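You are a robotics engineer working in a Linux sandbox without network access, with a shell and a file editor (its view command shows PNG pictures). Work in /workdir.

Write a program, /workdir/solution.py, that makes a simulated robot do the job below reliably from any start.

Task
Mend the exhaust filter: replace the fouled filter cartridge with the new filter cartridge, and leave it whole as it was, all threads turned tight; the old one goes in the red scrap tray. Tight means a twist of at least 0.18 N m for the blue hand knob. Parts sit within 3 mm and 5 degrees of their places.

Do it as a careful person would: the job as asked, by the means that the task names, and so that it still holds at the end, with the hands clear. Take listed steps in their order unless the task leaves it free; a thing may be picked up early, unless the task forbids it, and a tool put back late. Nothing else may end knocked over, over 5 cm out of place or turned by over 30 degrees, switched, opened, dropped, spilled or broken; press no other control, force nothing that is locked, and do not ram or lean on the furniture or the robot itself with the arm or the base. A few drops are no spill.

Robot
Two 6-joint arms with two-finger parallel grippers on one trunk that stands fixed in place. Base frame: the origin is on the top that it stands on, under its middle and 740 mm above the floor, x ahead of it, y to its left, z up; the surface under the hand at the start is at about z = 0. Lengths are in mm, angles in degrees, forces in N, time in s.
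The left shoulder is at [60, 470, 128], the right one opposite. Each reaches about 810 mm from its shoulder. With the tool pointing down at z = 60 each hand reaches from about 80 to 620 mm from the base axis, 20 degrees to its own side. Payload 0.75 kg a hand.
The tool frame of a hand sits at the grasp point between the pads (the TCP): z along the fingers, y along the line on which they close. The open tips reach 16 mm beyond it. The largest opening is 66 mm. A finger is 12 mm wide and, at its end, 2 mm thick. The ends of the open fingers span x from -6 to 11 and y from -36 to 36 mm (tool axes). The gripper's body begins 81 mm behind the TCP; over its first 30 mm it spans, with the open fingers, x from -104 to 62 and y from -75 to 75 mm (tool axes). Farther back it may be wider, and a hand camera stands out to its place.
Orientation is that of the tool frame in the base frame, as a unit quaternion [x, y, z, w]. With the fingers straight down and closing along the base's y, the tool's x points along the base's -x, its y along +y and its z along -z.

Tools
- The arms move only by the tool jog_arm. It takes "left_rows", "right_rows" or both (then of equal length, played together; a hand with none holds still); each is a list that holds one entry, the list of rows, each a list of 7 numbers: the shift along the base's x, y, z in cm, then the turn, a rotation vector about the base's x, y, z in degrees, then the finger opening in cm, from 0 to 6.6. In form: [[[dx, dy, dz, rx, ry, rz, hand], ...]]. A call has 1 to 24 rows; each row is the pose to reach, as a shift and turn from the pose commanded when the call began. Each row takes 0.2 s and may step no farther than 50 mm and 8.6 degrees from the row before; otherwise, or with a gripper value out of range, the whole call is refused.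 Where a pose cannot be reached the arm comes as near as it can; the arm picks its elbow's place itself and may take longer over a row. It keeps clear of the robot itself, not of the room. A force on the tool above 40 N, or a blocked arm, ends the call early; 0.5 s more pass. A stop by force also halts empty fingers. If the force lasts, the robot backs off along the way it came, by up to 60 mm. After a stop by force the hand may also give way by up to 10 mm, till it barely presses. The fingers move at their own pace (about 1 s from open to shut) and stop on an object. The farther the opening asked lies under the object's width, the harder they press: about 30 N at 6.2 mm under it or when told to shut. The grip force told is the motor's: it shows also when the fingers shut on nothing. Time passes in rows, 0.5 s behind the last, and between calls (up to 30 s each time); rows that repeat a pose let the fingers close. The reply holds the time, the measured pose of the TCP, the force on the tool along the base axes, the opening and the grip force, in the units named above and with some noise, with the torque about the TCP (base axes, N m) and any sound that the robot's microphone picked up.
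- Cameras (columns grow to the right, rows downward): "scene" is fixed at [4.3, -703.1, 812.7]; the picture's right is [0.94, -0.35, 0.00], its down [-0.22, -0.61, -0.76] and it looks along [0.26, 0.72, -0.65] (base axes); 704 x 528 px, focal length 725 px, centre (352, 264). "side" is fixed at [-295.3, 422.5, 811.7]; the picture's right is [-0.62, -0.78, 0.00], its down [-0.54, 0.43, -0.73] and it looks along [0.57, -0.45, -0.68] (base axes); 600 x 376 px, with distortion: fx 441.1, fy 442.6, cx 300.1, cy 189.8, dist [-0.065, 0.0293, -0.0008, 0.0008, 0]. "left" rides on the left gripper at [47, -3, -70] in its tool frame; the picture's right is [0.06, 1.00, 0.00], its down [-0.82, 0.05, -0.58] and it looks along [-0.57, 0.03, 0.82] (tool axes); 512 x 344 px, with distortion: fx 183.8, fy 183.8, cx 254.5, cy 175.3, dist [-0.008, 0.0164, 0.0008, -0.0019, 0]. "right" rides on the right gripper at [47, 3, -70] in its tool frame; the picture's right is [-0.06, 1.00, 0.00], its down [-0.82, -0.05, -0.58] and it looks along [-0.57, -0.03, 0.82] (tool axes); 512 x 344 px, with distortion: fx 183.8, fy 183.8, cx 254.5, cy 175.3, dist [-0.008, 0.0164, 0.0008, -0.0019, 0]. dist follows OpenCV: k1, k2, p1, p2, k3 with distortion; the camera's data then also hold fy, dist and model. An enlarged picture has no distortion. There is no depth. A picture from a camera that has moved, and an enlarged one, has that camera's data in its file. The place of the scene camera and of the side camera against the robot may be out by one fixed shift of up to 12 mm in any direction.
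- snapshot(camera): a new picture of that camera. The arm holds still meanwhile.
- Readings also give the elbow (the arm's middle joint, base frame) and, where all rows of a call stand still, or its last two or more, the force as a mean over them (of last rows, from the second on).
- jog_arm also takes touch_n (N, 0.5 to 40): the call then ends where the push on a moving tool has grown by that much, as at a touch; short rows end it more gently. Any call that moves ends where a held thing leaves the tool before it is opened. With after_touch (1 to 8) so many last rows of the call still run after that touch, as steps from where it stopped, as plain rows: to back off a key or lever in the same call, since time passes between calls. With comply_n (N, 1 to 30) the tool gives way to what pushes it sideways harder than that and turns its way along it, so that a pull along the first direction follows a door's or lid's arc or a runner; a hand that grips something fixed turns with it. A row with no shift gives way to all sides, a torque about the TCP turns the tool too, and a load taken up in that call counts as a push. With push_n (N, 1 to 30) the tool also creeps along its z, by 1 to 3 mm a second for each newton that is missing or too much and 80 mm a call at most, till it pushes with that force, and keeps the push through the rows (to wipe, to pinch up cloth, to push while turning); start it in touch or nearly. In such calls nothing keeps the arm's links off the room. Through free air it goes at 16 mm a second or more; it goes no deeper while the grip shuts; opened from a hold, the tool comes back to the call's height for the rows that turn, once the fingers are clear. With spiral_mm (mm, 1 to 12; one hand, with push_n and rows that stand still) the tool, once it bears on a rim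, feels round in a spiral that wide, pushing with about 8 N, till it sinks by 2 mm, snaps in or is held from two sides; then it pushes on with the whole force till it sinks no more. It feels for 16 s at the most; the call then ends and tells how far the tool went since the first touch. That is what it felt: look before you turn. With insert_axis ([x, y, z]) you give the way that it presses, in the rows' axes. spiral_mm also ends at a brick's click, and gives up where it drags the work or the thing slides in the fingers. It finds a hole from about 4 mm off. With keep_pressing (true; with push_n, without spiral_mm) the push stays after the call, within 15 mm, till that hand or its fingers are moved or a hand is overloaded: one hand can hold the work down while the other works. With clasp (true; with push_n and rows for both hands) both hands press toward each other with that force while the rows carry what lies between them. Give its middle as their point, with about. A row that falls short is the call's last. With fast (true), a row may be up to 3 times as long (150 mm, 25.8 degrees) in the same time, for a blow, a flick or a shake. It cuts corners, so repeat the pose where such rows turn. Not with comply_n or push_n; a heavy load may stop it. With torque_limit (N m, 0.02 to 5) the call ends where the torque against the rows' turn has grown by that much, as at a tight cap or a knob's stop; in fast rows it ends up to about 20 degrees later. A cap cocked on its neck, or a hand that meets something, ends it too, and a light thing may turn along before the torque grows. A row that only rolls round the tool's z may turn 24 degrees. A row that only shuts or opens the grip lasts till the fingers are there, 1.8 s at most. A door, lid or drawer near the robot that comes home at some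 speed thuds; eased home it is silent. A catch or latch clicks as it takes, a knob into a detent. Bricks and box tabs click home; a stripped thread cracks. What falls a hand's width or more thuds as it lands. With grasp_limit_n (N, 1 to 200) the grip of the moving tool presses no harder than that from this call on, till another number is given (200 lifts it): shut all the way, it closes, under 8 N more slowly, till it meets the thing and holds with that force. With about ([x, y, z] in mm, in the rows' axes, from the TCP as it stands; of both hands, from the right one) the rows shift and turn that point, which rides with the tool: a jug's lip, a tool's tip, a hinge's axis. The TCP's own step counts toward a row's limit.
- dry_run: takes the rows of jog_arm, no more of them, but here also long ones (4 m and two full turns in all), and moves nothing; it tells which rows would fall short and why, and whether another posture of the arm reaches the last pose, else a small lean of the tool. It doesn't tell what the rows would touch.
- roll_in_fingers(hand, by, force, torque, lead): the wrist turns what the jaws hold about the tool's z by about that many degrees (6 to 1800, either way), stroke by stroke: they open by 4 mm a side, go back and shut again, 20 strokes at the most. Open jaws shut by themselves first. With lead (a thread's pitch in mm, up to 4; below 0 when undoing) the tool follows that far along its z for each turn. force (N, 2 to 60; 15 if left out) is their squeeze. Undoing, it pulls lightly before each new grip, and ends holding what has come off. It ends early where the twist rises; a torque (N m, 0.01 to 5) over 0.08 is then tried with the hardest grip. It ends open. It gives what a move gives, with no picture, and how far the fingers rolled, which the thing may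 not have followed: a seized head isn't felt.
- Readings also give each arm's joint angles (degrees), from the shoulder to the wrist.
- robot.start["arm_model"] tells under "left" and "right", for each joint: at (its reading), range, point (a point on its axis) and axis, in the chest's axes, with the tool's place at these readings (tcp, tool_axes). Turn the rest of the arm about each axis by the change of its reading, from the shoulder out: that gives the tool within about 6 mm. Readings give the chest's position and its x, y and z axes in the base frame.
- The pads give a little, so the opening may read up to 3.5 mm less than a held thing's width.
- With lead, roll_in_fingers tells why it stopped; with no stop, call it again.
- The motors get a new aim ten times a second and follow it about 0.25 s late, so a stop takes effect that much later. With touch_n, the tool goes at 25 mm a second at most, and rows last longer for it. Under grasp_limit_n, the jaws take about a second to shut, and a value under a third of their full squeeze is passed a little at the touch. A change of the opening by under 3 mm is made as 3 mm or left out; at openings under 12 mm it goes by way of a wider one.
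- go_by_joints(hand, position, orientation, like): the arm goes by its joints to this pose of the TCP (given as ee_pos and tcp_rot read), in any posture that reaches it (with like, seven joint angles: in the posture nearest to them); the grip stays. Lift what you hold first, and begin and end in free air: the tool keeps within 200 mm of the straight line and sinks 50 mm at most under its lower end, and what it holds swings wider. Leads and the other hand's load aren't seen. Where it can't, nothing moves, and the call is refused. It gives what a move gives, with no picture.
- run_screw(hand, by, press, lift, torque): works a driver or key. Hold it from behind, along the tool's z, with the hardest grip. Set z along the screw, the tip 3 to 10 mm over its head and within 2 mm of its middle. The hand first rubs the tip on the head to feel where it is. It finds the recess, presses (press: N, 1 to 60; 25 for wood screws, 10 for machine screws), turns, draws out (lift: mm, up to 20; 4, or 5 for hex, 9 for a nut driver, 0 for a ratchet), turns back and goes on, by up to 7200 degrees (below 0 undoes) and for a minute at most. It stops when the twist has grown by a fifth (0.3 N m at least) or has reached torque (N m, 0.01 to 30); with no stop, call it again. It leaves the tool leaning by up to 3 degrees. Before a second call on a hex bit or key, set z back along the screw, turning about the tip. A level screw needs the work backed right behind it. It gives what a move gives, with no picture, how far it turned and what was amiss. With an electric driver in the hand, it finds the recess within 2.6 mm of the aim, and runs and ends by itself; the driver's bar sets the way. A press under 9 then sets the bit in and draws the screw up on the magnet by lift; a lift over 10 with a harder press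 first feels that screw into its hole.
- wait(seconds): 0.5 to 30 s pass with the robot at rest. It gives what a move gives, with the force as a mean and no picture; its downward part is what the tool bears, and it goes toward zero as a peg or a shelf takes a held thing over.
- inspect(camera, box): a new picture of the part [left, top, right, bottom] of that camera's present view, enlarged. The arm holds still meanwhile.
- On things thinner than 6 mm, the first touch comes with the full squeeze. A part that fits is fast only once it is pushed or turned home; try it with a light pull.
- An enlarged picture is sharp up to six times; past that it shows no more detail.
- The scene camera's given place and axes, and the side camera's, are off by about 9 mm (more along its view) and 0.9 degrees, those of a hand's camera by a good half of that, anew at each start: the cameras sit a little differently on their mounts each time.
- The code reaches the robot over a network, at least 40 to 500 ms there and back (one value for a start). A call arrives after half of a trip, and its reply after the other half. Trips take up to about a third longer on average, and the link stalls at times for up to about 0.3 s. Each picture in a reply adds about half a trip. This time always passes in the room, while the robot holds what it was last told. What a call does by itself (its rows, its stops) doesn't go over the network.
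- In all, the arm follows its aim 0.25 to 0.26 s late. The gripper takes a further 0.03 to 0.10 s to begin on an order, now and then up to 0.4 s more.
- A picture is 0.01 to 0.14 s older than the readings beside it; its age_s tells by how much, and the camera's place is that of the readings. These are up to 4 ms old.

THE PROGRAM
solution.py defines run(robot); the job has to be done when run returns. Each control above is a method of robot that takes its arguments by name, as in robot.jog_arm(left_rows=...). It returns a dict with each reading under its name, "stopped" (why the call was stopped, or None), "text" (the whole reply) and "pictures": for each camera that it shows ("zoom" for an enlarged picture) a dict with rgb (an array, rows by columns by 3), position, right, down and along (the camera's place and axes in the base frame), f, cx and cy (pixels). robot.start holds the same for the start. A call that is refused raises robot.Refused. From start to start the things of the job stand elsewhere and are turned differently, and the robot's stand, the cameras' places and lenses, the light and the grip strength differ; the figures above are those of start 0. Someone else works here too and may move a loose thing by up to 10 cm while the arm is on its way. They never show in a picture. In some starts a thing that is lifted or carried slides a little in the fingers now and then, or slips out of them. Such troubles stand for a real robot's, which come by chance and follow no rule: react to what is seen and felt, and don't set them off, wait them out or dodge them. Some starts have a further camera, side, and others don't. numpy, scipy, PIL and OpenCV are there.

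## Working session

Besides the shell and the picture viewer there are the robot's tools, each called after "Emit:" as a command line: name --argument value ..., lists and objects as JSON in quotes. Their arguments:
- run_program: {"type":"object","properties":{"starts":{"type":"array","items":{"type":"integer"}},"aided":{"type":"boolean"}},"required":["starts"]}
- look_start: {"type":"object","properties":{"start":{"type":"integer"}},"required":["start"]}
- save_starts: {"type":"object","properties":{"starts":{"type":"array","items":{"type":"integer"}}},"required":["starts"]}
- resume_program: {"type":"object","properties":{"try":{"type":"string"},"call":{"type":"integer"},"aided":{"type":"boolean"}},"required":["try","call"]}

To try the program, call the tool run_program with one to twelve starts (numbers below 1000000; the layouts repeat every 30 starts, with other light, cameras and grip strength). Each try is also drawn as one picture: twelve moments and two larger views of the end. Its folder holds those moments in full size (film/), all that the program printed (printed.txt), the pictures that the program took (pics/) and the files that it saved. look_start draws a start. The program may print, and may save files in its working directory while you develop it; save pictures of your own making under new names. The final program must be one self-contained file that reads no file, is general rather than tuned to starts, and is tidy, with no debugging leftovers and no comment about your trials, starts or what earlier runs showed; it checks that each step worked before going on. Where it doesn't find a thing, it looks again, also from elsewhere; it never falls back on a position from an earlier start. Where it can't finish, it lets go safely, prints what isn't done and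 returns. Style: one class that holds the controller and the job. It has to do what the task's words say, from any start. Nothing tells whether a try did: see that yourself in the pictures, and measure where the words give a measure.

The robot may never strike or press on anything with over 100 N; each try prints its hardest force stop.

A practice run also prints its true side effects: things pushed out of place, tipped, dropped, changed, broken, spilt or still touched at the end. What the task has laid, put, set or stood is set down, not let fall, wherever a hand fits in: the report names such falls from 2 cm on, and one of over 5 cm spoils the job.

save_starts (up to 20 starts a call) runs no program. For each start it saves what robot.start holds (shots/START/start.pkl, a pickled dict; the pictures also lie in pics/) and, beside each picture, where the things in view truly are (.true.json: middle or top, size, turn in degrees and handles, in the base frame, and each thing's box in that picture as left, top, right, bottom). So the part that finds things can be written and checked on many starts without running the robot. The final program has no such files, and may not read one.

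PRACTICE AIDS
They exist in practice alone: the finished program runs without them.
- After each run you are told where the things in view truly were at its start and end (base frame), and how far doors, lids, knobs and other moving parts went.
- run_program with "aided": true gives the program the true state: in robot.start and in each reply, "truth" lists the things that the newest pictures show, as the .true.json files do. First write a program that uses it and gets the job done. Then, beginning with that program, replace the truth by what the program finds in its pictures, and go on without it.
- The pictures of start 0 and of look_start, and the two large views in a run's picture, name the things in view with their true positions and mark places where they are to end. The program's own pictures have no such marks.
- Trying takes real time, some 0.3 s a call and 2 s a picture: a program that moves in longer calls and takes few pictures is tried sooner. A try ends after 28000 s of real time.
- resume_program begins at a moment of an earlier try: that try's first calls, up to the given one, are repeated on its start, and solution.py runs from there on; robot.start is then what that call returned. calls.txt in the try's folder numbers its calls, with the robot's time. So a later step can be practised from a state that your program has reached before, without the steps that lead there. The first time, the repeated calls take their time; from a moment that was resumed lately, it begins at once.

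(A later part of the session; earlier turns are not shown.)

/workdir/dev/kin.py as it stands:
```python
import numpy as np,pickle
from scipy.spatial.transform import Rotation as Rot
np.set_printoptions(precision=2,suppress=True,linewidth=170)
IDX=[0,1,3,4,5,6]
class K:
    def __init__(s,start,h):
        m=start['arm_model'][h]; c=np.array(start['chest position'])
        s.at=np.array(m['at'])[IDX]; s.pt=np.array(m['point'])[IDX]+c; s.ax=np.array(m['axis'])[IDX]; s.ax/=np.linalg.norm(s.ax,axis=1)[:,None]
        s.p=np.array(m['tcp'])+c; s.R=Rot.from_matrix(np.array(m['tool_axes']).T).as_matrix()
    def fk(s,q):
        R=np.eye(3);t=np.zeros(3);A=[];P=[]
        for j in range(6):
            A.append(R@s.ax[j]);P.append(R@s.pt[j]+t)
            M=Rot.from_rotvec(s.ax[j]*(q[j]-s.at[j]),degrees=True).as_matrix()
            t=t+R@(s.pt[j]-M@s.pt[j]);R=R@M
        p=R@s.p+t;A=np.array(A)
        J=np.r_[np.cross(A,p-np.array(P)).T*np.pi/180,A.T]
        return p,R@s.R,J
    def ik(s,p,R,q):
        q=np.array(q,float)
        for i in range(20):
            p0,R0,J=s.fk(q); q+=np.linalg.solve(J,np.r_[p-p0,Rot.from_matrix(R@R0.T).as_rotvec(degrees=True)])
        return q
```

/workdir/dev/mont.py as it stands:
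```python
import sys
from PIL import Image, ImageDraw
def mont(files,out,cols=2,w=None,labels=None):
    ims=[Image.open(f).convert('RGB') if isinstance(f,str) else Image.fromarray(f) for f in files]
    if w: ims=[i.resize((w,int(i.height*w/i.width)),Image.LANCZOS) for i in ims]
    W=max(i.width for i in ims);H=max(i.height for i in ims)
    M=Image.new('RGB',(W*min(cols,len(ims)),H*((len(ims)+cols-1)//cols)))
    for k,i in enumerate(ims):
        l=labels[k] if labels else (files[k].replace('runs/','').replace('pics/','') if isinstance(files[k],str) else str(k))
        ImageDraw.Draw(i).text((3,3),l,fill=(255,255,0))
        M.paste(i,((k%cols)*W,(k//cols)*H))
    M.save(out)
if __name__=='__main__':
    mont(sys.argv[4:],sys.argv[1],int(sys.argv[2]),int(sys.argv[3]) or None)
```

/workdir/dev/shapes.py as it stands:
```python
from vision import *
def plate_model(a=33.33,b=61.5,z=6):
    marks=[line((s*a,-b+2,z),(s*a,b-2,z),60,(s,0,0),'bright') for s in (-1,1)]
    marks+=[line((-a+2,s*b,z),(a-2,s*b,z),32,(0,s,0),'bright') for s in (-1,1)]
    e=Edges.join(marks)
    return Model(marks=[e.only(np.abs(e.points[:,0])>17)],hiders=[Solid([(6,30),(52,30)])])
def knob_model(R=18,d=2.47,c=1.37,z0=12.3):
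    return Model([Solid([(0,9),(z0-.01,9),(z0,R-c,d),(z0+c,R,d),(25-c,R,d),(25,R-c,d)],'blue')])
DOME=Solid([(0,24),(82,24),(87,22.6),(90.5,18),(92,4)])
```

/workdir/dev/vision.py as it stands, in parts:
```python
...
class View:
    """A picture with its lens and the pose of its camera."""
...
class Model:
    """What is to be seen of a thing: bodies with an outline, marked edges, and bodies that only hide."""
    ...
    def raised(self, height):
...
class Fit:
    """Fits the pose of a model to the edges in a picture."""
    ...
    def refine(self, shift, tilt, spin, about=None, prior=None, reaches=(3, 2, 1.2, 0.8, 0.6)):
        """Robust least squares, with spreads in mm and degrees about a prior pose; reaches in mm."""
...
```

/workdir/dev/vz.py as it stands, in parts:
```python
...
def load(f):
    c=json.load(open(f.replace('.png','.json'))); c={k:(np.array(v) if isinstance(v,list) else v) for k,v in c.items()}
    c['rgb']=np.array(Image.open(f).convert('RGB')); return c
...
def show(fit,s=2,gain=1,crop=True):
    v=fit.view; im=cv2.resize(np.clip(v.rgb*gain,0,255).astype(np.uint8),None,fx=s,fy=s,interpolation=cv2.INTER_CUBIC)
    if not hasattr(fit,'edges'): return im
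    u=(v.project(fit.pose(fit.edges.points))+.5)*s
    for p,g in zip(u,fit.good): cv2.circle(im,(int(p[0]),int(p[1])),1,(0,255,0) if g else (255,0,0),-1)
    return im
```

```bash
cd /workdir/dev; cat > a3.py <<'E'
from kin import *
for s in (0,1,5,11,15,25):
    D=pickle.load(open(f'../runs/011_start{s}/data.pkl','rb')); h=D[0]['h']
    L=pickle.load(open(f'../runs/011_start{s}/log.pkl','rb')); k=K(L[0][1],h)
    E=[];T=[];DQ=[];qp=None
    for e in D:
        r=e['r']; q=np.array(r[h+'_joint angles'])[IDX]
        qa=k.ik(np.array(r[h+'_ee_pos']),Rot.from_quat(r[h+'_tcp_rot']).as_matrix(),q)
        qc=k.ik(e['P'],e['R'],q); J=k.fk(qa)[2]
        F=np.array(r.get(h+'_mean force',r[h+'_force'])); M=np.array(r[h+'_wrist_torque'])
        tau=J[:3].T@F*180/np.pi/1000+J[3:].T@M
        E.append(qc-qa);T.append(tau);DQ.append(qa-qp if qp is not None else 0*qa);qp=qa
    E,T,DQ=map(np.array,(E,T,DQ))
    print(s,h)
    for j in range(6):
        A=np.c_[T[:,j],np.ones(len(T))]; c=np.linalg.lstsq(A,E[:,j],rcond=None)[0]
        print('  j',j,'deg/Nm %.3f off %.2f res %.3f std %.3f'%(*c,np.std(E[:,j]-A@c),E[:,j].std()), 'e+ %.2f±%.2f e- %.2f±%.2f'%(E[DQ[:,j]>.25,j].mean(),E[DQ[:,j]>.25,j].std(),E[DQ[:,j]<-.25,j].mean(),E[DQ[:,j]<-.25,j].std()))
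    if s==5:
        for i in range(len(E)): print(i,'dq',DQ[i],'e',E[i],'tau',T[i])
E
python3 a3.py
```

```text
0 left
  j 0 deg/Nm -0.222 off -0.03 res 0.165 std 0.172 e+ 0.05±0.14 e- -0.08±0.18
  j 1 deg/Nm 0.482 off -0.80 res 0.693 std 0.790 e+ 0.32±0.67 e- -1.29±0.59
  j 2 deg/Nm -0.238 off -0.37 res 0.814 std 0.938 e+ 0.10±0.68 e- -0.77±1.03
  j 3 deg/Nm -0.139 off 0.05 res 0.191 std 0.191 e+ 0.24±0.16 e- -0.09±0.15
  j 4 deg/Nm 0.133 off -0.44 res 0.473 std 0.512 e+ -0.22±0.53 e- -0.62±0.41
  j 5 deg/Nm -3.931 off 0.20 res 0.233 std 0.251 e+ 0.41±0.11 e- -0.05±0.20
1 right
  j 0 deg/Nm -0.186 off 0.01 res 0.133 std 0.139 e+ 0.08±0.11 e- -0.02±0.15
  j 1 deg/Nm 0.451 off -0.60 res 0.637 std 0.710 e+ 0.14±0.68 e- -1.31±0.16
  j 2 deg/Nm -0.192 off 0.04 res 0.391 std 0.549 e+ 0.44±0.33 e- -0.34±0.47
  j 3 deg/Nm -0.252 off -0.05 res 0.164 std 0.166 e+ 0.09±0.18 e- -0.11±0.16
  j 4 deg/Nm 0.088 off -0.92 res 0.315 std 0.341 e+ -0.77±0.36 e- -1.07±0.25
  j 5 deg/Nm -2.946 off 0.19 res 0.261 std 0.272 e+ 0.43±0.15 e- -0.09±0.17
5 right
  j 0 deg/Nm -0.055 off -0.04 res 0.130 std 0.130 e+ 0.01±0.15 e- -0.14±0.09
  j 1 deg/Nm 0.088 off -0.33 res 0.606 std 0.609 e+ 0.38±0.24 e- -1.15±0.12
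  j 2 deg/Nm -0.297 off 0.04 res 0.306 std 0.601 e+ 0.54±0.22 e- -0.59±0.28
  j 3 deg/Nm -0.126 off -0.02 res 0.149 std 0.150 e+ -0.04±0.18 e- -0.12±0.15
  j 4 deg/Nm 0.140 off -0.77 res 0.308 std 0.340 e+ -0.45±0.21 e- -0.99±0.22
  j 5 deg/Nm -0.946 off 0.19 res 0.261 std 0.262 e+ 0.41±0.16 e- -0.07±0.15
0 dq [0. 0. 0. 0. 0. 0.] e [ 0.11 -0.04  0.98 -0.13 -1.16  0.44] tau [ 0.07 -0.99 -0.73  0.04  0.1   0.  ]
1 dq [ 0.14  0.11  5.21 -0.12 -4.72  0.12] e [-0.03 -0.44  0.96 -0.01 -1.34  0.32] tau [ 0.25 -0.5  -1.17  0.14 -0.53 -0.01]
2 dq [ 0.02 -0.05  4.69 -0.03 -4.8   0.02] e [-0.05 -0.25  0.85  0.02 -1.26  0.29] tau [ 0.02 -1.16 -1.51  0.03 -0.41  0.01]
3 dq [-3.29  2.97 -3.63  0.01  0.99 -3.06] e [-0.09  0.18 -0.34  0.01 -0.82  0.02] tau [-0.34  0.76  2.34 -0.11  1.31 -0.  ]
4 dq [ 3.47 -1.87  3.66 -0.03 -1.03  2.9 ] e [-0.23 -1.35  0.82  0.04 -1.22  0.46] tau [ 0.02 -0.01 -2.12  0.01 -1.47 -0.02]
5 dq [ 3.49 -3.3   4.39 -0.03 -1.31  3.72] e [-0.11 -1.06  0.54  0.07 -1.01  0.34] tau [-0.01 -0.08 -2.09 -0.04 -1.42  0.  ]
6 dq [-3.5   1.43 -2.68 -0.01  0.48 -3.04] e [-0.22  0.52 -0.89  0.08 -0.39 -0.23] tau [0.06 0.68 2.19 0.05 1.15 0.03]
7 dq [ 2.02  5.03 -7.14  0.02  2.11  1.56] e [-0.14  0.65 -1.15  0.06 -0.27  0.32] tau [-0.2   0.72  2.41 -0.16  1.42 -0.01]
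8 dq [-2.09 -3.47  5.85  0.05 -1.65 -1.75] e [-0.15 -1.04  0.39  0.   -0.84 -0.04] tau [ 0.28 -0.18 -2.34  0.15 -1.57  0.02]
9 dq [-2.27 -4.83  6.31 -0.06 -1.48 -2.26] e [-0.26 -1.03  0.59  0.06 -1.06 -0.15] tau [ 0.18 -0.34 -2.18  0.11 -1.3  -0.  ]
10 dq [ 2.3   3.13 -5.07 -0.02  1.21  1.96] e [-0.18  0.66 -0.84  0.08 -0.58  0.27] tau [0.09 0.39 1.97 0.04 1.17 0.02]
11 dq [ 0.03  0.2  -4.83  0.    4.63  0.02] e [-0.21  0.32 -0.6   0.08 -0.49  0.25] tau [0.11 0.62 2.18 0.05 1.24 0.  ]
12 dq [-0.04  0.3   1.52 -0.08 -2.04 80.04] e [-0.16  0.04  0.72  0.16 -1.36  0.22] tau [ 0.43 -0.46 -0.88  0.25 -0.3   0.02]
13 dq [ -0.1    0.07   0.23   0.26  -0.36 -79.83] e [-0.08 -0.01  0.47 -0.1  -0.94  0.04] tau [ 0.03 -0.59 -0.05  0.08  0.17 -0.01]
14 dq [ -0.07   0.03   0.02   0.07   0.03 -89.79] e [ 0.   -0.02  0.42 -0.23 -0.94 -0.15] tau [ 0.21 -0.73 -0.23  0.15  0.12 -0.  ]
15 dq [  0.03   0.11   0.02  -0.39   0.13 -90.01] e [-0.02 -0.14  0.42  0.14 -1.14 -0.13] tau [ 0.19 -0.2   0.51  0.12  0.4  -0.01]
16 dq [-0.08  0.05  0.01  0.48  0.13 89.14] e [ 0.05 -0.18  0.4  -0.32 -1.2   0.71] tau [ 0.14 -0.53  0.08  0.12  0.43  0.01]
17 dq [-0.02  0.03  0.1  -0.19 -0.39 90.29] e [ 0.06 -0.22  0.33 -0.07 -0.83  0.41] tau [ 0.15 -0.46 -1.27  0.12 -0.61 -0.04]
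18 dq [ 0.1   0.72 -2.29 -0.15  2.43  0.1 ] e [ 0.03  0.52 -0.88  0.11 -0.12  0.06] tau [-0.11  0.61  2.05 -0.07  1.1  -0.03]
19 dq [ 0.2   0.03  0.71  0.03 -1.   -0.02] e [ 0.12 -0.96  0.38  0.17 -0.91  0.31] tau [-0.15 -0.36 -2.   -0.14 -1.23 -0.02]
20 dq [ 0.01 -0.55  2.2   0.03 -1.91  0.47] e [-0.08 -1.09  0.41  0.26 -0.74  0.23] tau [ 0.16  0.3  -2.15  0.07 -1.68 -0.01]
21 dq [-0.22 -0.1  -0.6   0.79  1.78 -1.26] e [-0.06 -0.4  -0.55 -0.12 -0.55  0.38] tau [ 0.03  1.05  1.22 -0.02  0.22 -0.  ]
22 dq [ 0.45 -1.26  1.96 -0.51 -0.93  1.25] e [ 0.25 -1.27  0.68 -0.29 -1.01  0.45] tau [ 0.16 -0.09 -2.24  0.11 -1.55 -0.02]
23 dq [-2.28  0.48 -1.31  0.78 -0.8  -2.53] e [-0.08 -0.01 -0.08  0.15 -1.14  0.01] tau [ 0.14  0.38  1.73 -0.02  1.2  -0.02]
24 dq [ 1.72 -0.21  0.45 -1.51 -0.04  2.45] e [ 0.16 -1.07  0.36 -0.22 -0.34  0.53] tau [-0.22 -0.09 -2.26 -0.08 -1.74  0.01]
25 dq [-0.14 -0.18 -0.34  0.64  0.8  -0.04] e [-0.06  0.12 -0.27 -0.11 -0.69  0.07] tau [ 0.12  0.64  1.95 -0.    1.    0.01]
26 dq [ 0.03  1.87 -3.26 -0.02  2.06  0.04] e [ 0.12  0.34 -0.55 -0.03 -0.48  0.24] tau [ 0.3   0.76  2.46  0.19  1.4  -0.01]
27 dq [-0.22 -0.49  0.76 -0.55 -0.49 -0.1 ] e [ 0.03 -1.25  0.67 -0.34 -1.13 -0.09] tau [ 0.05 -0.06 -2.06  0.04 -1.44 -0.03]
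28 dq [ 0.44 -0.    1.41  0.1  -1.76  0.33] e [ 0.16  0.2   0.15  0.   -0.52  0.26] tau [-0.02 -0.63 -0.96 -0.11 -0.27 -0.02]
29 dq [-0.31  0.09  0.57  1.23 -1.09 -0.36] e [ 0.    0.28  0.37 -0.11 -0.8  -0.02] tau [-0.03 -0.95 -0.81 -0.05  0.03  0.01]
30 dq [ 0.68 -0.01 -0.28 -0.64  1.1   1.05] e [ 0.14 -0.95 -0.53 -0.17 -0.45  0.61] tau [ 0.32  1.06  0.71  0.21 -0.16 -0.02]
31 dq [ 0.04 -0.49 -0.03 -1.12  0.36  0.07] e [-0.1  -1.02 -0.52 -0.07 -0.28  0.16] tau [ 0.11  1.22  0.15  0.12 -0.68  0.01]
32 dq [-0.74  0.35 -0.17  1.22 -0.21 -1.69] e [-0.03  0.49 -0.78 -0.13 -0.61 -0.01] tau [-0.35  0.63  2.33 -0.18  1.53  0.05]
33 dq [-0.15  0.05 -0.71  0.17  0.63  0.99] e [-0.13  0.4  -0.83 -0.03 -0.05  0.65] tau [ 0.09  0.7   2.15  0.01  1.14 -0.  ]
34 dq [ 0.64 -0.04  2.38 -0.74 -2.68 -0.49] e [ 0.01 -0.77  0.49 -0.08 -0.87 -0.25] tau [ 0.17 -0.38 -1.83  0.13 -1.09 -0.  ]
35 dq [ 0.01  0.1  -3.55  0.02  3.87  1.03] e [ 0.24 -0.61 -0.35 -0.22 -0.71  0.61] tau [-0.06  1.1   1.2  -0.06  0.21  0.  ]
36 dq [-0.87 -0.1   1.51 -0.03 -2.24 -2.24] e [-0.15  0.11  0.2   0.14 -0.75 -0.06] tau [-0.17 -0.63 -1.37 -0.08 -0.59  0.04]
37 dq [ 0.78  0.03  0.89 -0.05 -0.42  0.56] e [ 0.08 -0.95  0.76 -0.18 -1.28  0.54] tau [-0.07 -0.41 -1.95  0.02 -1.14  0.04]
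38 dq [-2.04 -0.07  2.19  1.73 -1.62 -0.44] e [-0.07 -0.17  0.29  0.24 -0.76 -0.2 ] tau [ 0.3  -0.68 -1.61  0.09 -0.72 -0.03]
39 dq [ 2.94  0.01 -1.27 -1.79  1.53  1.68] e [-0.07 -0.45 -0.56 -0.09 -0.38  0.14] tau [ 0.16  1.04  1.3   0.1   0.28 -0.04]
40 dq [-0.25  0.03 -1.55 -0.25  1.5   0.44] e [-0.25 -0.22 -0.39  0.05 -0.55  0.3 ] tau [-0.06  1.24  2.08  0.08  0.77 -0.01]
41 dq [-1.11 -0.57  2.64  0.88 -2.85 -1.26] e [-0.25 -1.22  0.54  0.2  -0.95 -0.22] tau [ 0.18  0.03 -2.2   0.02 -1.56 -0.01]
11 right
  j 0 deg/Nm -0.167 off -0.07 res 0.079 std 0.085 e+ -0.08±0.10 e- -0.02±0.07
  j 1 deg/Nm 0.622 off -0.95 res 0.538 std 0.762 e+ -0.01±0.45 e- -1.65±0.24
  j 2 deg/Nm -0.218 off 0.34 res 0.444 std 0.660 e+ 0.86±0.39 e- -0.14±0.53
  j 3 deg/Nm -0.267 off 0.01 res 0.141 std 0.143 e+ 0.06±0.22 e- -0.07±0.08
  j 4 deg/Nm 0.139 off -0.91 res 0.387 std 0.460 e+ -0.67±0.45 e- -1.17±0.29
  j 5 deg/Nm -2.019 off 0.17 res 0.208 std 0.213 e+ 0.33±0.14 e- -0.04±0.13
15 right
  j 0 deg/Nm -0.333 off -0.15 res 0.127 std 0.137 e+ -0.06±0.09 e- -0.26±0.09
  j 1 deg/Nm -0.007 off -0.61 res 0.516 std 0.516 e+ -0.03±0.11 e- -1.33±0.12
  j 2 deg/Nm -0.285 off 0.23 res 0.259 std 0.514 e+ 0.71±0.16 e- -0.37±0.20
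  j 3 deg/Nm -0.327 off 0.07 res 0.140 std 0.143 e+ 0.19±0.09 e- 0.01±0.15
  j 4 deg/Nm 0.151 off -0.82 res 0.253 std 0.281 e+ -0.54±0.20 e- -1.00±0.17
  j 5 deg/Nm 2.218 off -0.13 res 0.206 std 0.212 e+ 0.04±0.12 e- -0.33±0.14
25 left
  j 0 deg/Nm -0.563 off -0.19 res 0.161 std 0.224 e+ -0.12±0.18 e- -0.28±0.32
  j 1 deg/Nm 0.179 off -0.92 res 0.703 std 0.718 e+ -0.01±0.55 e- -1.63±0.33
  j 2 deg/Nm -0.223 off -0.23 res 0.387 std 0.610 e+ 0.33±0.35 e- -0.61±0.49
  j 3 deg/Nm -0.360 off 0.16 res 0.179 std 0.184 e+ 0.41±0.11 e- 0.02±0.09
  j 4 deg/Nm -0.036 off -0.42 res 0.514 std 0.517 e+ -0.18±0.38 e- -0.60±0.63
  j 5 deg/Nm -4.102 off 0.07 res 0.249 std 0.303 e+ 0.20±0.26 e- -0.15±0.32
```

```bash
cd /workdir/dev; cat > g4.py <<'E'
from vz import *
from shapes import *
from mont import mont
M=plate_model()+Model(hiders=[DOME]).raised(46)+knob_model().raised(138)
out=pickle.load(open('g2.pkl','rb'));ims=[]
for s,i in ((25,12),(25,13),(0,12),(5,2)):
    D=pickle.load(open(f'../runs/011_start{s}/data.pkl','rb'))
    v=View(D[i]['pic']);G=out[s,i][0]
    f=Fit(v,M,G).refine(8,4,8,about=G([0,0,158]),reaches=(.8,)); ims.append(show(f)); print(D[i]['r'][D[i]['h']+'_joint angles'])
mont(ims,'../v/a.png',2,800)
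E
python3 g4.py; cd ..; python3 dev/mont.py v/b.png 6 320 $(for i in $(seq 0 29); do echo shots/$i/pics/000_right.png; done)
```

```text
[68.5, 24.6, 0.0, 61.5, -0.2, 95.4, 147.9]
[68.5, 24.6, 0.0, 62.3, -0.2, 94.4, 68.5]
[63.1, 29.6, 0.0, 53.8, -0.2, 97.8, 142.4]
[57.3, 11.5, 0.0, 81.9, 0.1, 87.3, 56.9]
```

View /workdir/v/a.png

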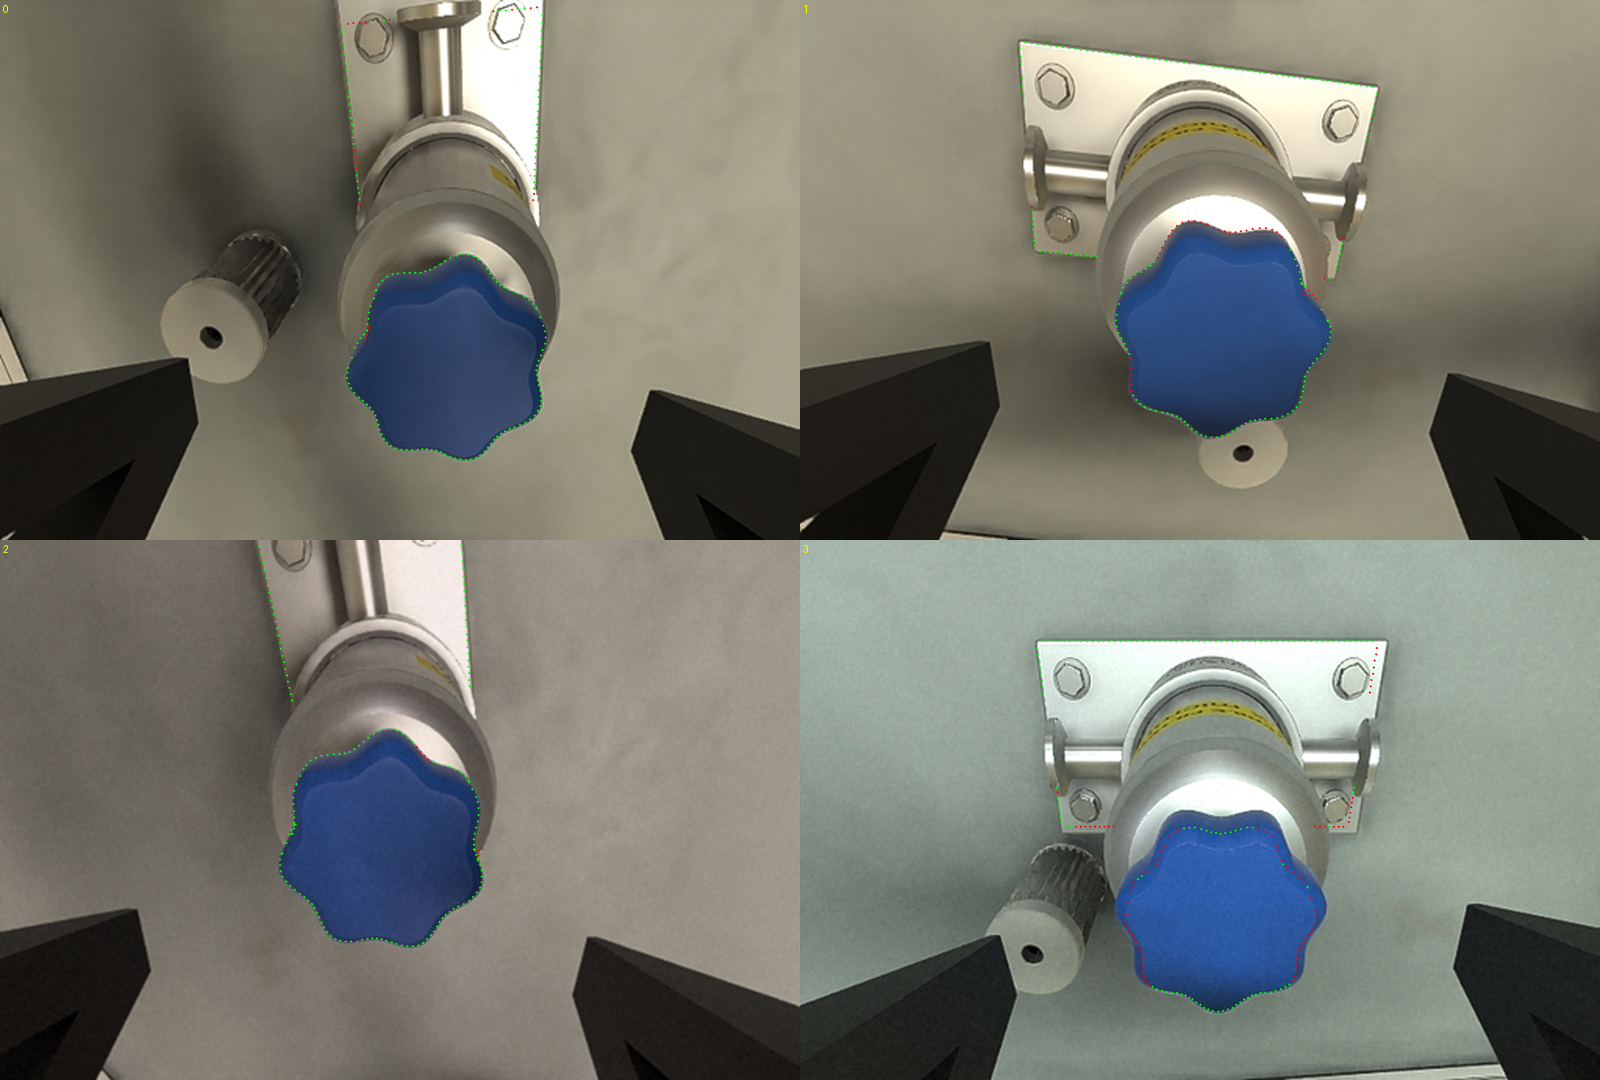

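View /workdir/v/b.png

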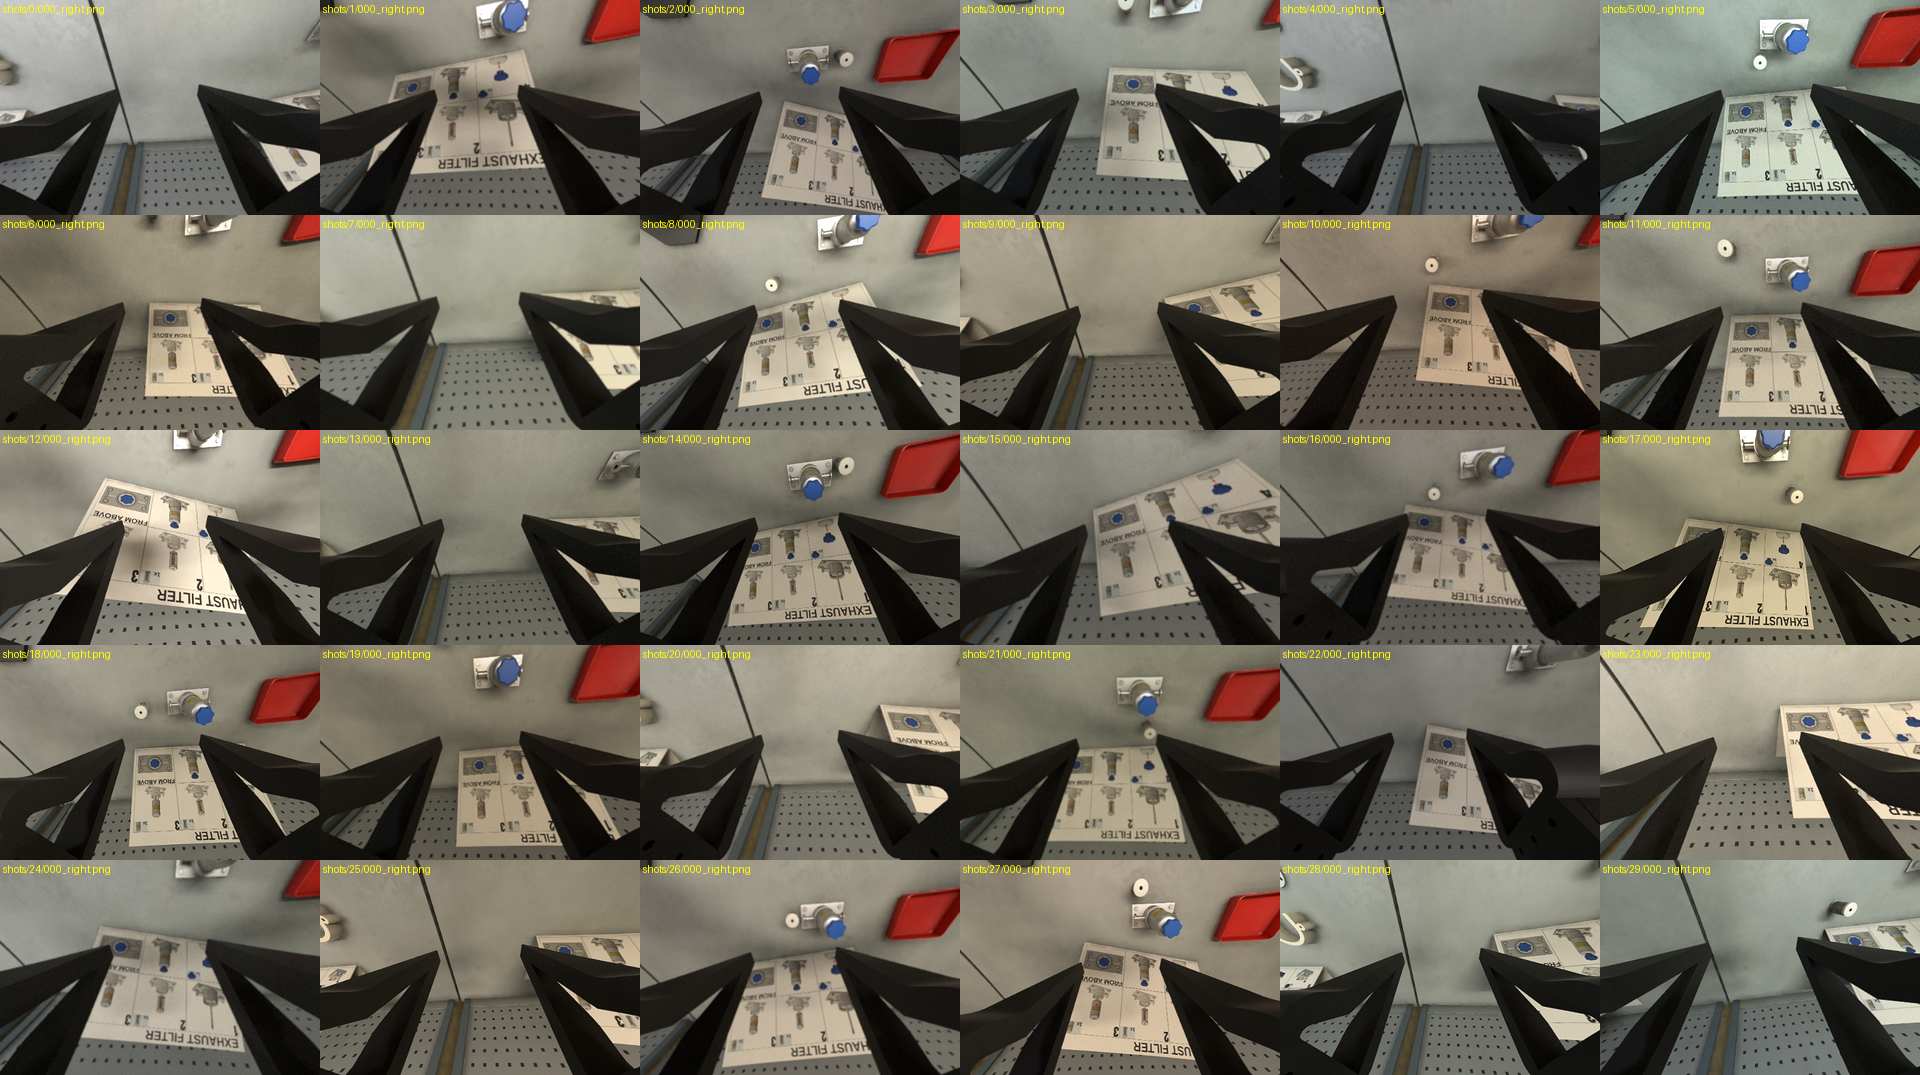

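```bash
cd /workdir; ls runs/009_start6/pics/*.png; cat runs/011_start0/pics/003_zoom.json; echo; python3 - <<'E'
import pickle
L=pickle.load(open('runs/010_start6/log.pkl','rb'))
for n,r in L:
    if r.get('stopped'): print(n); print(r['stopped']); print(r['text'][:1500])
print({k:(v if k!='pictures' else '') for k,v in L[-1][1].items() if k not in('truth',)})
for n,r in L:
    if 'pictures' in r and r['pictures']: print(n,[k for k in r if k!='text'][:30]); print({k:v for k,v in list(r['pictures'].values())[0].items() if k!='rgb'})
E
```

```text
runs/009_start6/pics/064_left.png
runs/009_start6/pics/069_zoom.png
runs/009_start6/pics/070_right.png
runs/009_start6/pics/071_zoom.png
runs/009_start6/pics/076_scene.png
runs/009_start6/pics/077_zoom.png
runs/009_start6/pics/081_right.png
runs/009_start6/pics/082_zoom.png
runs/009_start6/pics/083_scene.png
runs/009_start6/pics/084_zoom.png
runs/009_start6/pics/088_right.png
runs/009_start6/pics/090_zoom.png
runs/009_start6/pics/093_zoom.png
runs/009_start6/pics/095_zoom.png
runs/009_start6/pics/097_zoom.png
runs/009_start6/pics/098_right.png
runs/009_start6/pics/099_zoom.png
runs/009_start6/pics/101_zoom.png
runs/009_start6/pics/102_scene.png
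runs/009_start6/pics/103_zoom.png
{"position": [238.0, 28.6, 308.2], "right": [-0.0545, 0.9984, 0.017], "down": [0.8207, 0.035, 0.5703], "along": [0.5688, 0.045, -0.8213], "f": 449.8, "cx": 267.3, "cy": 370.4, "age_s": 0.088}
('jog_arm', {'touch_n': 8})
stopped in row 8 (right hand): the force on the tool changed by as much as was asked; the commanded pose now lies on the row's line, as far along as the tool got
t: 120.0
left_ee_pos: [184.4, 101.8, 96.8]
left_tcp_rot: [0.639, 0.643, -0.302, 0.294]
left_force: [0.1, -0.2, 0.1]
left_wrist_torque: [0.01, -0.01, -0.01]
left_gripper_width: 66.1
left_grip_force: 0.1
left_joint angles: [59.7, -5.2, 0.0, 138.8, 87.8, 23.2, -107.8]
left_elbow: [76.0, 442.0, 432.1]
right_ee_pos: [188.0, -333.2, 80.2]
right_tcp_rot: [0.002, 1.0, -0.001, -0.003]
right_force: [-0.2, 1.8, -4.8]
right_wrist_torque: [0.09, -0.09, 0.03]
right_gripper_width: 47.2
right_grip_force: 16.0
right_joint angles: [46.8, -25.3, 0.0, 144.2, 0.1, 61.5, 46.8]
right_elbow: [9.1, -524.1, 425.0]
right joints allow a turn about the tool's z of: [120.0, -220.0]
chest position: [0.1, -0.0, 128.0]
chest axes: [[1.0, 0.0, 0.0], [0.0, 1.0, 0.0], [0.0, 0.0, 1.0]]
stopped in row 8 (right hand): the force on the tool changed by as much as was asked; the commanded pose now lies on the row's line, as far along as the tool got
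{'stopped': None, 'text': '8.25 times; it has an f, cx and cy of its own', '8.25 times; it has an f, cx and cy of its own': '', 'pictures': ''}
start ['stopped', 't', 'left_ee_pos', 'left_tcp_rot', 'left_force', 'left_wrist_torque', 'left_gripper_width', 'left_grip_force', 'left_joint angles', 'left_elbow', 'right_ee_pos', 'right_tcp_rot', 'right_force', 'right_wrist_torque', 'right_gripper_width', 'right_grip_force', 'right_joint angles', 'right_elbow', 'chest position', 'chest axes', '3.76 times; it has an f, cx and cy of its own', 'truth', 'pictures', 'arm_model']
{'position': array([-357.3, -356.6,  704.2]), 'right': array([ 0.5983, -0.8013,  0.    ]), 'down': array([-0.4828, -0.3605, -0.7981]), 'along': array([ 0.6395,  0.4775, -0.6025]), 'f': 2652.1, 'cx': 60.2, 'cy': -123.8, 'age_s': 0.02}
('snapshot', {'camera': 'left'}) ['stopped', 'taken', 'truth', 'pictures']
{'position': array([182. , 185.2, 105.7]), 'right': array([ 0.9975,  0.0382, -0.0592]), 'down': array([ 0.0624, -0.0863,  0.9944]), 'along': array([ 0.0328, -0.9955, -0.0885]), 'f': 183.8, 'cx': 254.5, 'cy': 175.3, 'fy': 183.8, 'dist': array([-0.008 ,  0.0164,  0.0008, -0.0019,  0.    ]), 'model': 'radial', 'age_s': 0.025}
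('snapshot', {'camera': 'scene'}) ['stopped', 'taken', 'truth', 'pictures']
{'position': array([-357.3, -356.6,  704.2]), 'right': array([ 0.5983, -0.8013,  0.    ]), 'down': array([-0.4828, -0.3605, -0.7981]), 'along': array([ 0.6395,  0.4775, -0.6025]), 'f': 704.5, 'cx': 352.0, 'cy': 264.0, 'age_s': 0.024}
('snapshot', {'camera': 'right'}) ['stopped', 'taken', 'truth', 'pictures']
{'position': array([ 142.3, -330.5,  318. ]), 'right': array([6.030e-02, 9.982e-01, 3.000e-04]), 'down': array([ 0.8219, -0.0498,  0.5674]), 'along': array([ 0.5664, -0.0341, -0.8234]), 'f': 183.8, 'cx': 254.5, 'cy': 175.3, 'fy': 183.8, 'dist': array([-0.008 ,  0.0164,  0.0008, -0.0019,  0.    ]), 'model': 'radial', 'age_s': 0.027}
('snapshot', {'camera': 'right'}) ['stopped', 'taken', 'truth', 'pictures']
{'position': array([136.7, -66.4, 271.5]), 'right': array([ 0.0639,  0.9979, -0.0081]), 'down': array([ 0.811 , -0.0472,  0.583 ]), 'along': array([ 0.5814, -0.0437, -0.8124]), 'f': 183.8, 'cx': 254.5, 'cy': 175.3, 'fy': 183.8, 'dist': array([-0.008 ,  0.0164,  0.0008, -0.0019,  0.    ]), 'model': 'radial', 'age_s': 0.023}
('inspect', {'camera': 'right', 'box': [170, 20, 340, 134]}) ['stopped', '3.01 times; it has an f, cx and cy of its own', 'truth', 'pictures']
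{'position': array([136.7, -66.2, 271.5]), 'right': array([ 0.0639,  0.9979, -0.0077]), 'down': array([ 0.8109, -0.0474,  0.5832]), 'along': array([ 0.5816, -0.0434, -0.8123]), 'f': 552.6, 'cx': 253.7, 'cy': 468.2, 'age_s': 0.037}
('snapshot', {'camera': 'right'}) ['stopped', 'taken', 'truth', 'pictures']
{'position': array([139.9, -65.6, 186.1]), 'right': array([ 6.220e-02,  9.981e-01, -3.000e-04]), 'down': array([ 0.8207, -0.051 ,  0.569 ]), 'along': array([ 0.5678, -0.0357, -0.8223]), 'f': 183.8, 'cx': 254.5, 'cy': 175.3, 'fy': 183.8, 'dist': array([-0.008 ,  0.0164,  0.0008, -0.0019,  0.    ]), 'model': 'radial', 'age_s': 0.026}
('inspect', {'camera': 'left', 'box': [141, 122, 357, 266]}) ['stopped', '2.37 times; it has an f, cx and cy of its own', 'truth', 'pictures']
{'position': array([182. , 185.2, 105.7]), 'right': array([ 0.9975,  0.0381, -0.0592]), 'down': array([ 0.0623, -0.0863,  0.9944]), 'along': array([ 0.0328, -0.9955, -0.0885]), 'f': 435.5, 'cx': 268.0, 'cy': 128.7, 'age_s': 0.025}
('inspect', {'camera': 'left', 'box': [141, 122, 357, 266]}) ['stopped', '2.37 times; it has an f, cx and cy of its own', 'truth', 'pictures']
{'position': array([182. , 185.2, 105.7]), 'right': array([ 0.9975,  0.0381, -0.0592]), 'down': array([ 0.0623, -0.0863,  0.9944]), 'along': array([ 0.0328, -0.9955, -0.0885]), 'f': 435.5, 'cx': 268.0, 'cy': 128.7, 'age_s': 0.027}
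('inspect', {'camera': 'left', 'box': [141, 122, 357, 266]}) ['stopped', '2.37 times; it has an f, cx and cy of its own', 'truth', 'pictures']
{'position': array([182. , 185.2, 105.7]), 'right': array([ 0.9975,  0.0381, -0.0592]), 'down': array([ 0.0623, -0.0863,  0.9944]), 'along': array([ 0.0327, -0.9955, -0.0885]), 'f': 435.5, 'cx': 268.0, 'cy': 128.7, 'age_s': 0.02}
('inspect', {'camera': 'left', 'box': [141, 122, 357, 266]}) ['stopped', '2.37 times; it has an f, cx and cy of its own', 'truth', 'pictures']
{'position': array([182. , 185.2, 105.7]), 'right': array([ 0.9975,  0.0381, -0.0591]), 'down': array([ 0.0623, -0.0863,  0.9944]), 'along': array([ 0.0327, -0.9955, -0.0885]), 'f': 435.5, 'cx': 268.0, 'cy': 128.7, 'age_s': 0.022}
('snapshot', {'camera': 'right'}) ['stopped', 'taken', 'truth', 'pictures']
{'position': array([140.9, -63.7, 307.1]), 'right': array([ 0.0587,  0.9982, -0.0146]), 'down': array([ 0.8244, -0.0403,  0.5645]), 'along': array([ 0.5629, -0.0452, -0.8252]), 'f': 183.8, 'cx': 254.5, 'cy': 175.3, 'fy': 183.8, 'dist': array([-0.008 ,  0.0164,  0.0008, -0.0019,  0.    ]), 'model': 'radial', 'age_s': 0.019}
('inspect', {'camera': 'right', 'box': [170, 20, 340, 134]}) ['stopped', '3.01 times; it has an f, cx and cy of its own', 'truth', 'pictures']
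{'position': array([140.9, -63.7, 307.2]), 'right': array([ 0.0587,  0.9982, -0.0145]), 'down': array([ 0.8244, -0.0403,  0.5646]), 'along': array([ 0.563 , -0.0451, -0.8252]), 'f': 552.6, 'cx': 253.7, 'cy': 468.2, 'age_s': 0.023}
('inspect', {'camera': 'left', 'box': [202, 213, 290, 272]}) ['stopped', '5.81 times; it has an f, cx and cy of its own', 'truth', 'pictures']
{'position': array([182. , 185.2, 105.7]), 'right': array([ 0.9975,  0.0381, -0.0591]), 'down': array([ 0.0623, -0.0863,  0.9944]), 'along': array([ 0.0327, -0.9955, -0.0885]), 'f': 1068.7, 'cx': 304.9, 'cy': -217.9, 'age_s': 0.033}
('inspect', {'camera': 'left', 'box': [210, 251, 278, 296]}) ['stopped', '7.52 times; it has an f, cx and cy of its own', 'truth', 'pictures']
{'position': array([182. , 185.2, 105.7]), 'right': array([ 0.9975,  0.0381, -0.0591]), 'down': array([ 0.0623, -0.0863,  0.9944]), 'along': array([ 0.0327, -0.9955, -0.0885]), 'f': 1382.6, 'cx': 334.1, 'cy': -565.1, 'age_s': 0.034}
('inspect', {'camera': 'scene', 'box': [336, 309, 521, 447]}) ['stopped', '3.81 times; it has an f, cx and cy of its own', 'truth', 'pictures']
{'position': array([-357.3, -356.6,  704.2]), 'right': array([ 0.5983, -0.8013,  0.    ]), 'down': array([-0.4828, -0.3605, -0.7981]), 'along': array([ 0.6395,  0.4775, -0.6025]), 'f': 2680.8, 'cx': 60.9, 'cy': -169.8, 'age_s': 0.046}
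('inspect', {'camera': 'scene', 'box': [385, 360, 470, 424]}) ['stopped', '8.25 times; it has an f, cx and cy of its own', 'truth', 'pictures']
{'position': array([-357.3, -356.6,  704.2]), 'right': array([ 0.5983, -0.8013,  0.    ]), 'down': array([-0.4828, -0.3605, -0.7981]), 'along': array([ 0.6395,  0.4775, -0.6025]), 'f': 5811.8, 'cx': -270.9, 'cy': -792.0, 'age_s': 0.027}
```

```bash
cd /workdir; python3 dev/mont.py v/a.png 3 600 $(ls runs/009_start6/pics/*right.png runs/010_start6/pics/*right.png runs/010_start6/pics/117_zoom.png)
```

```text
(no output)
```

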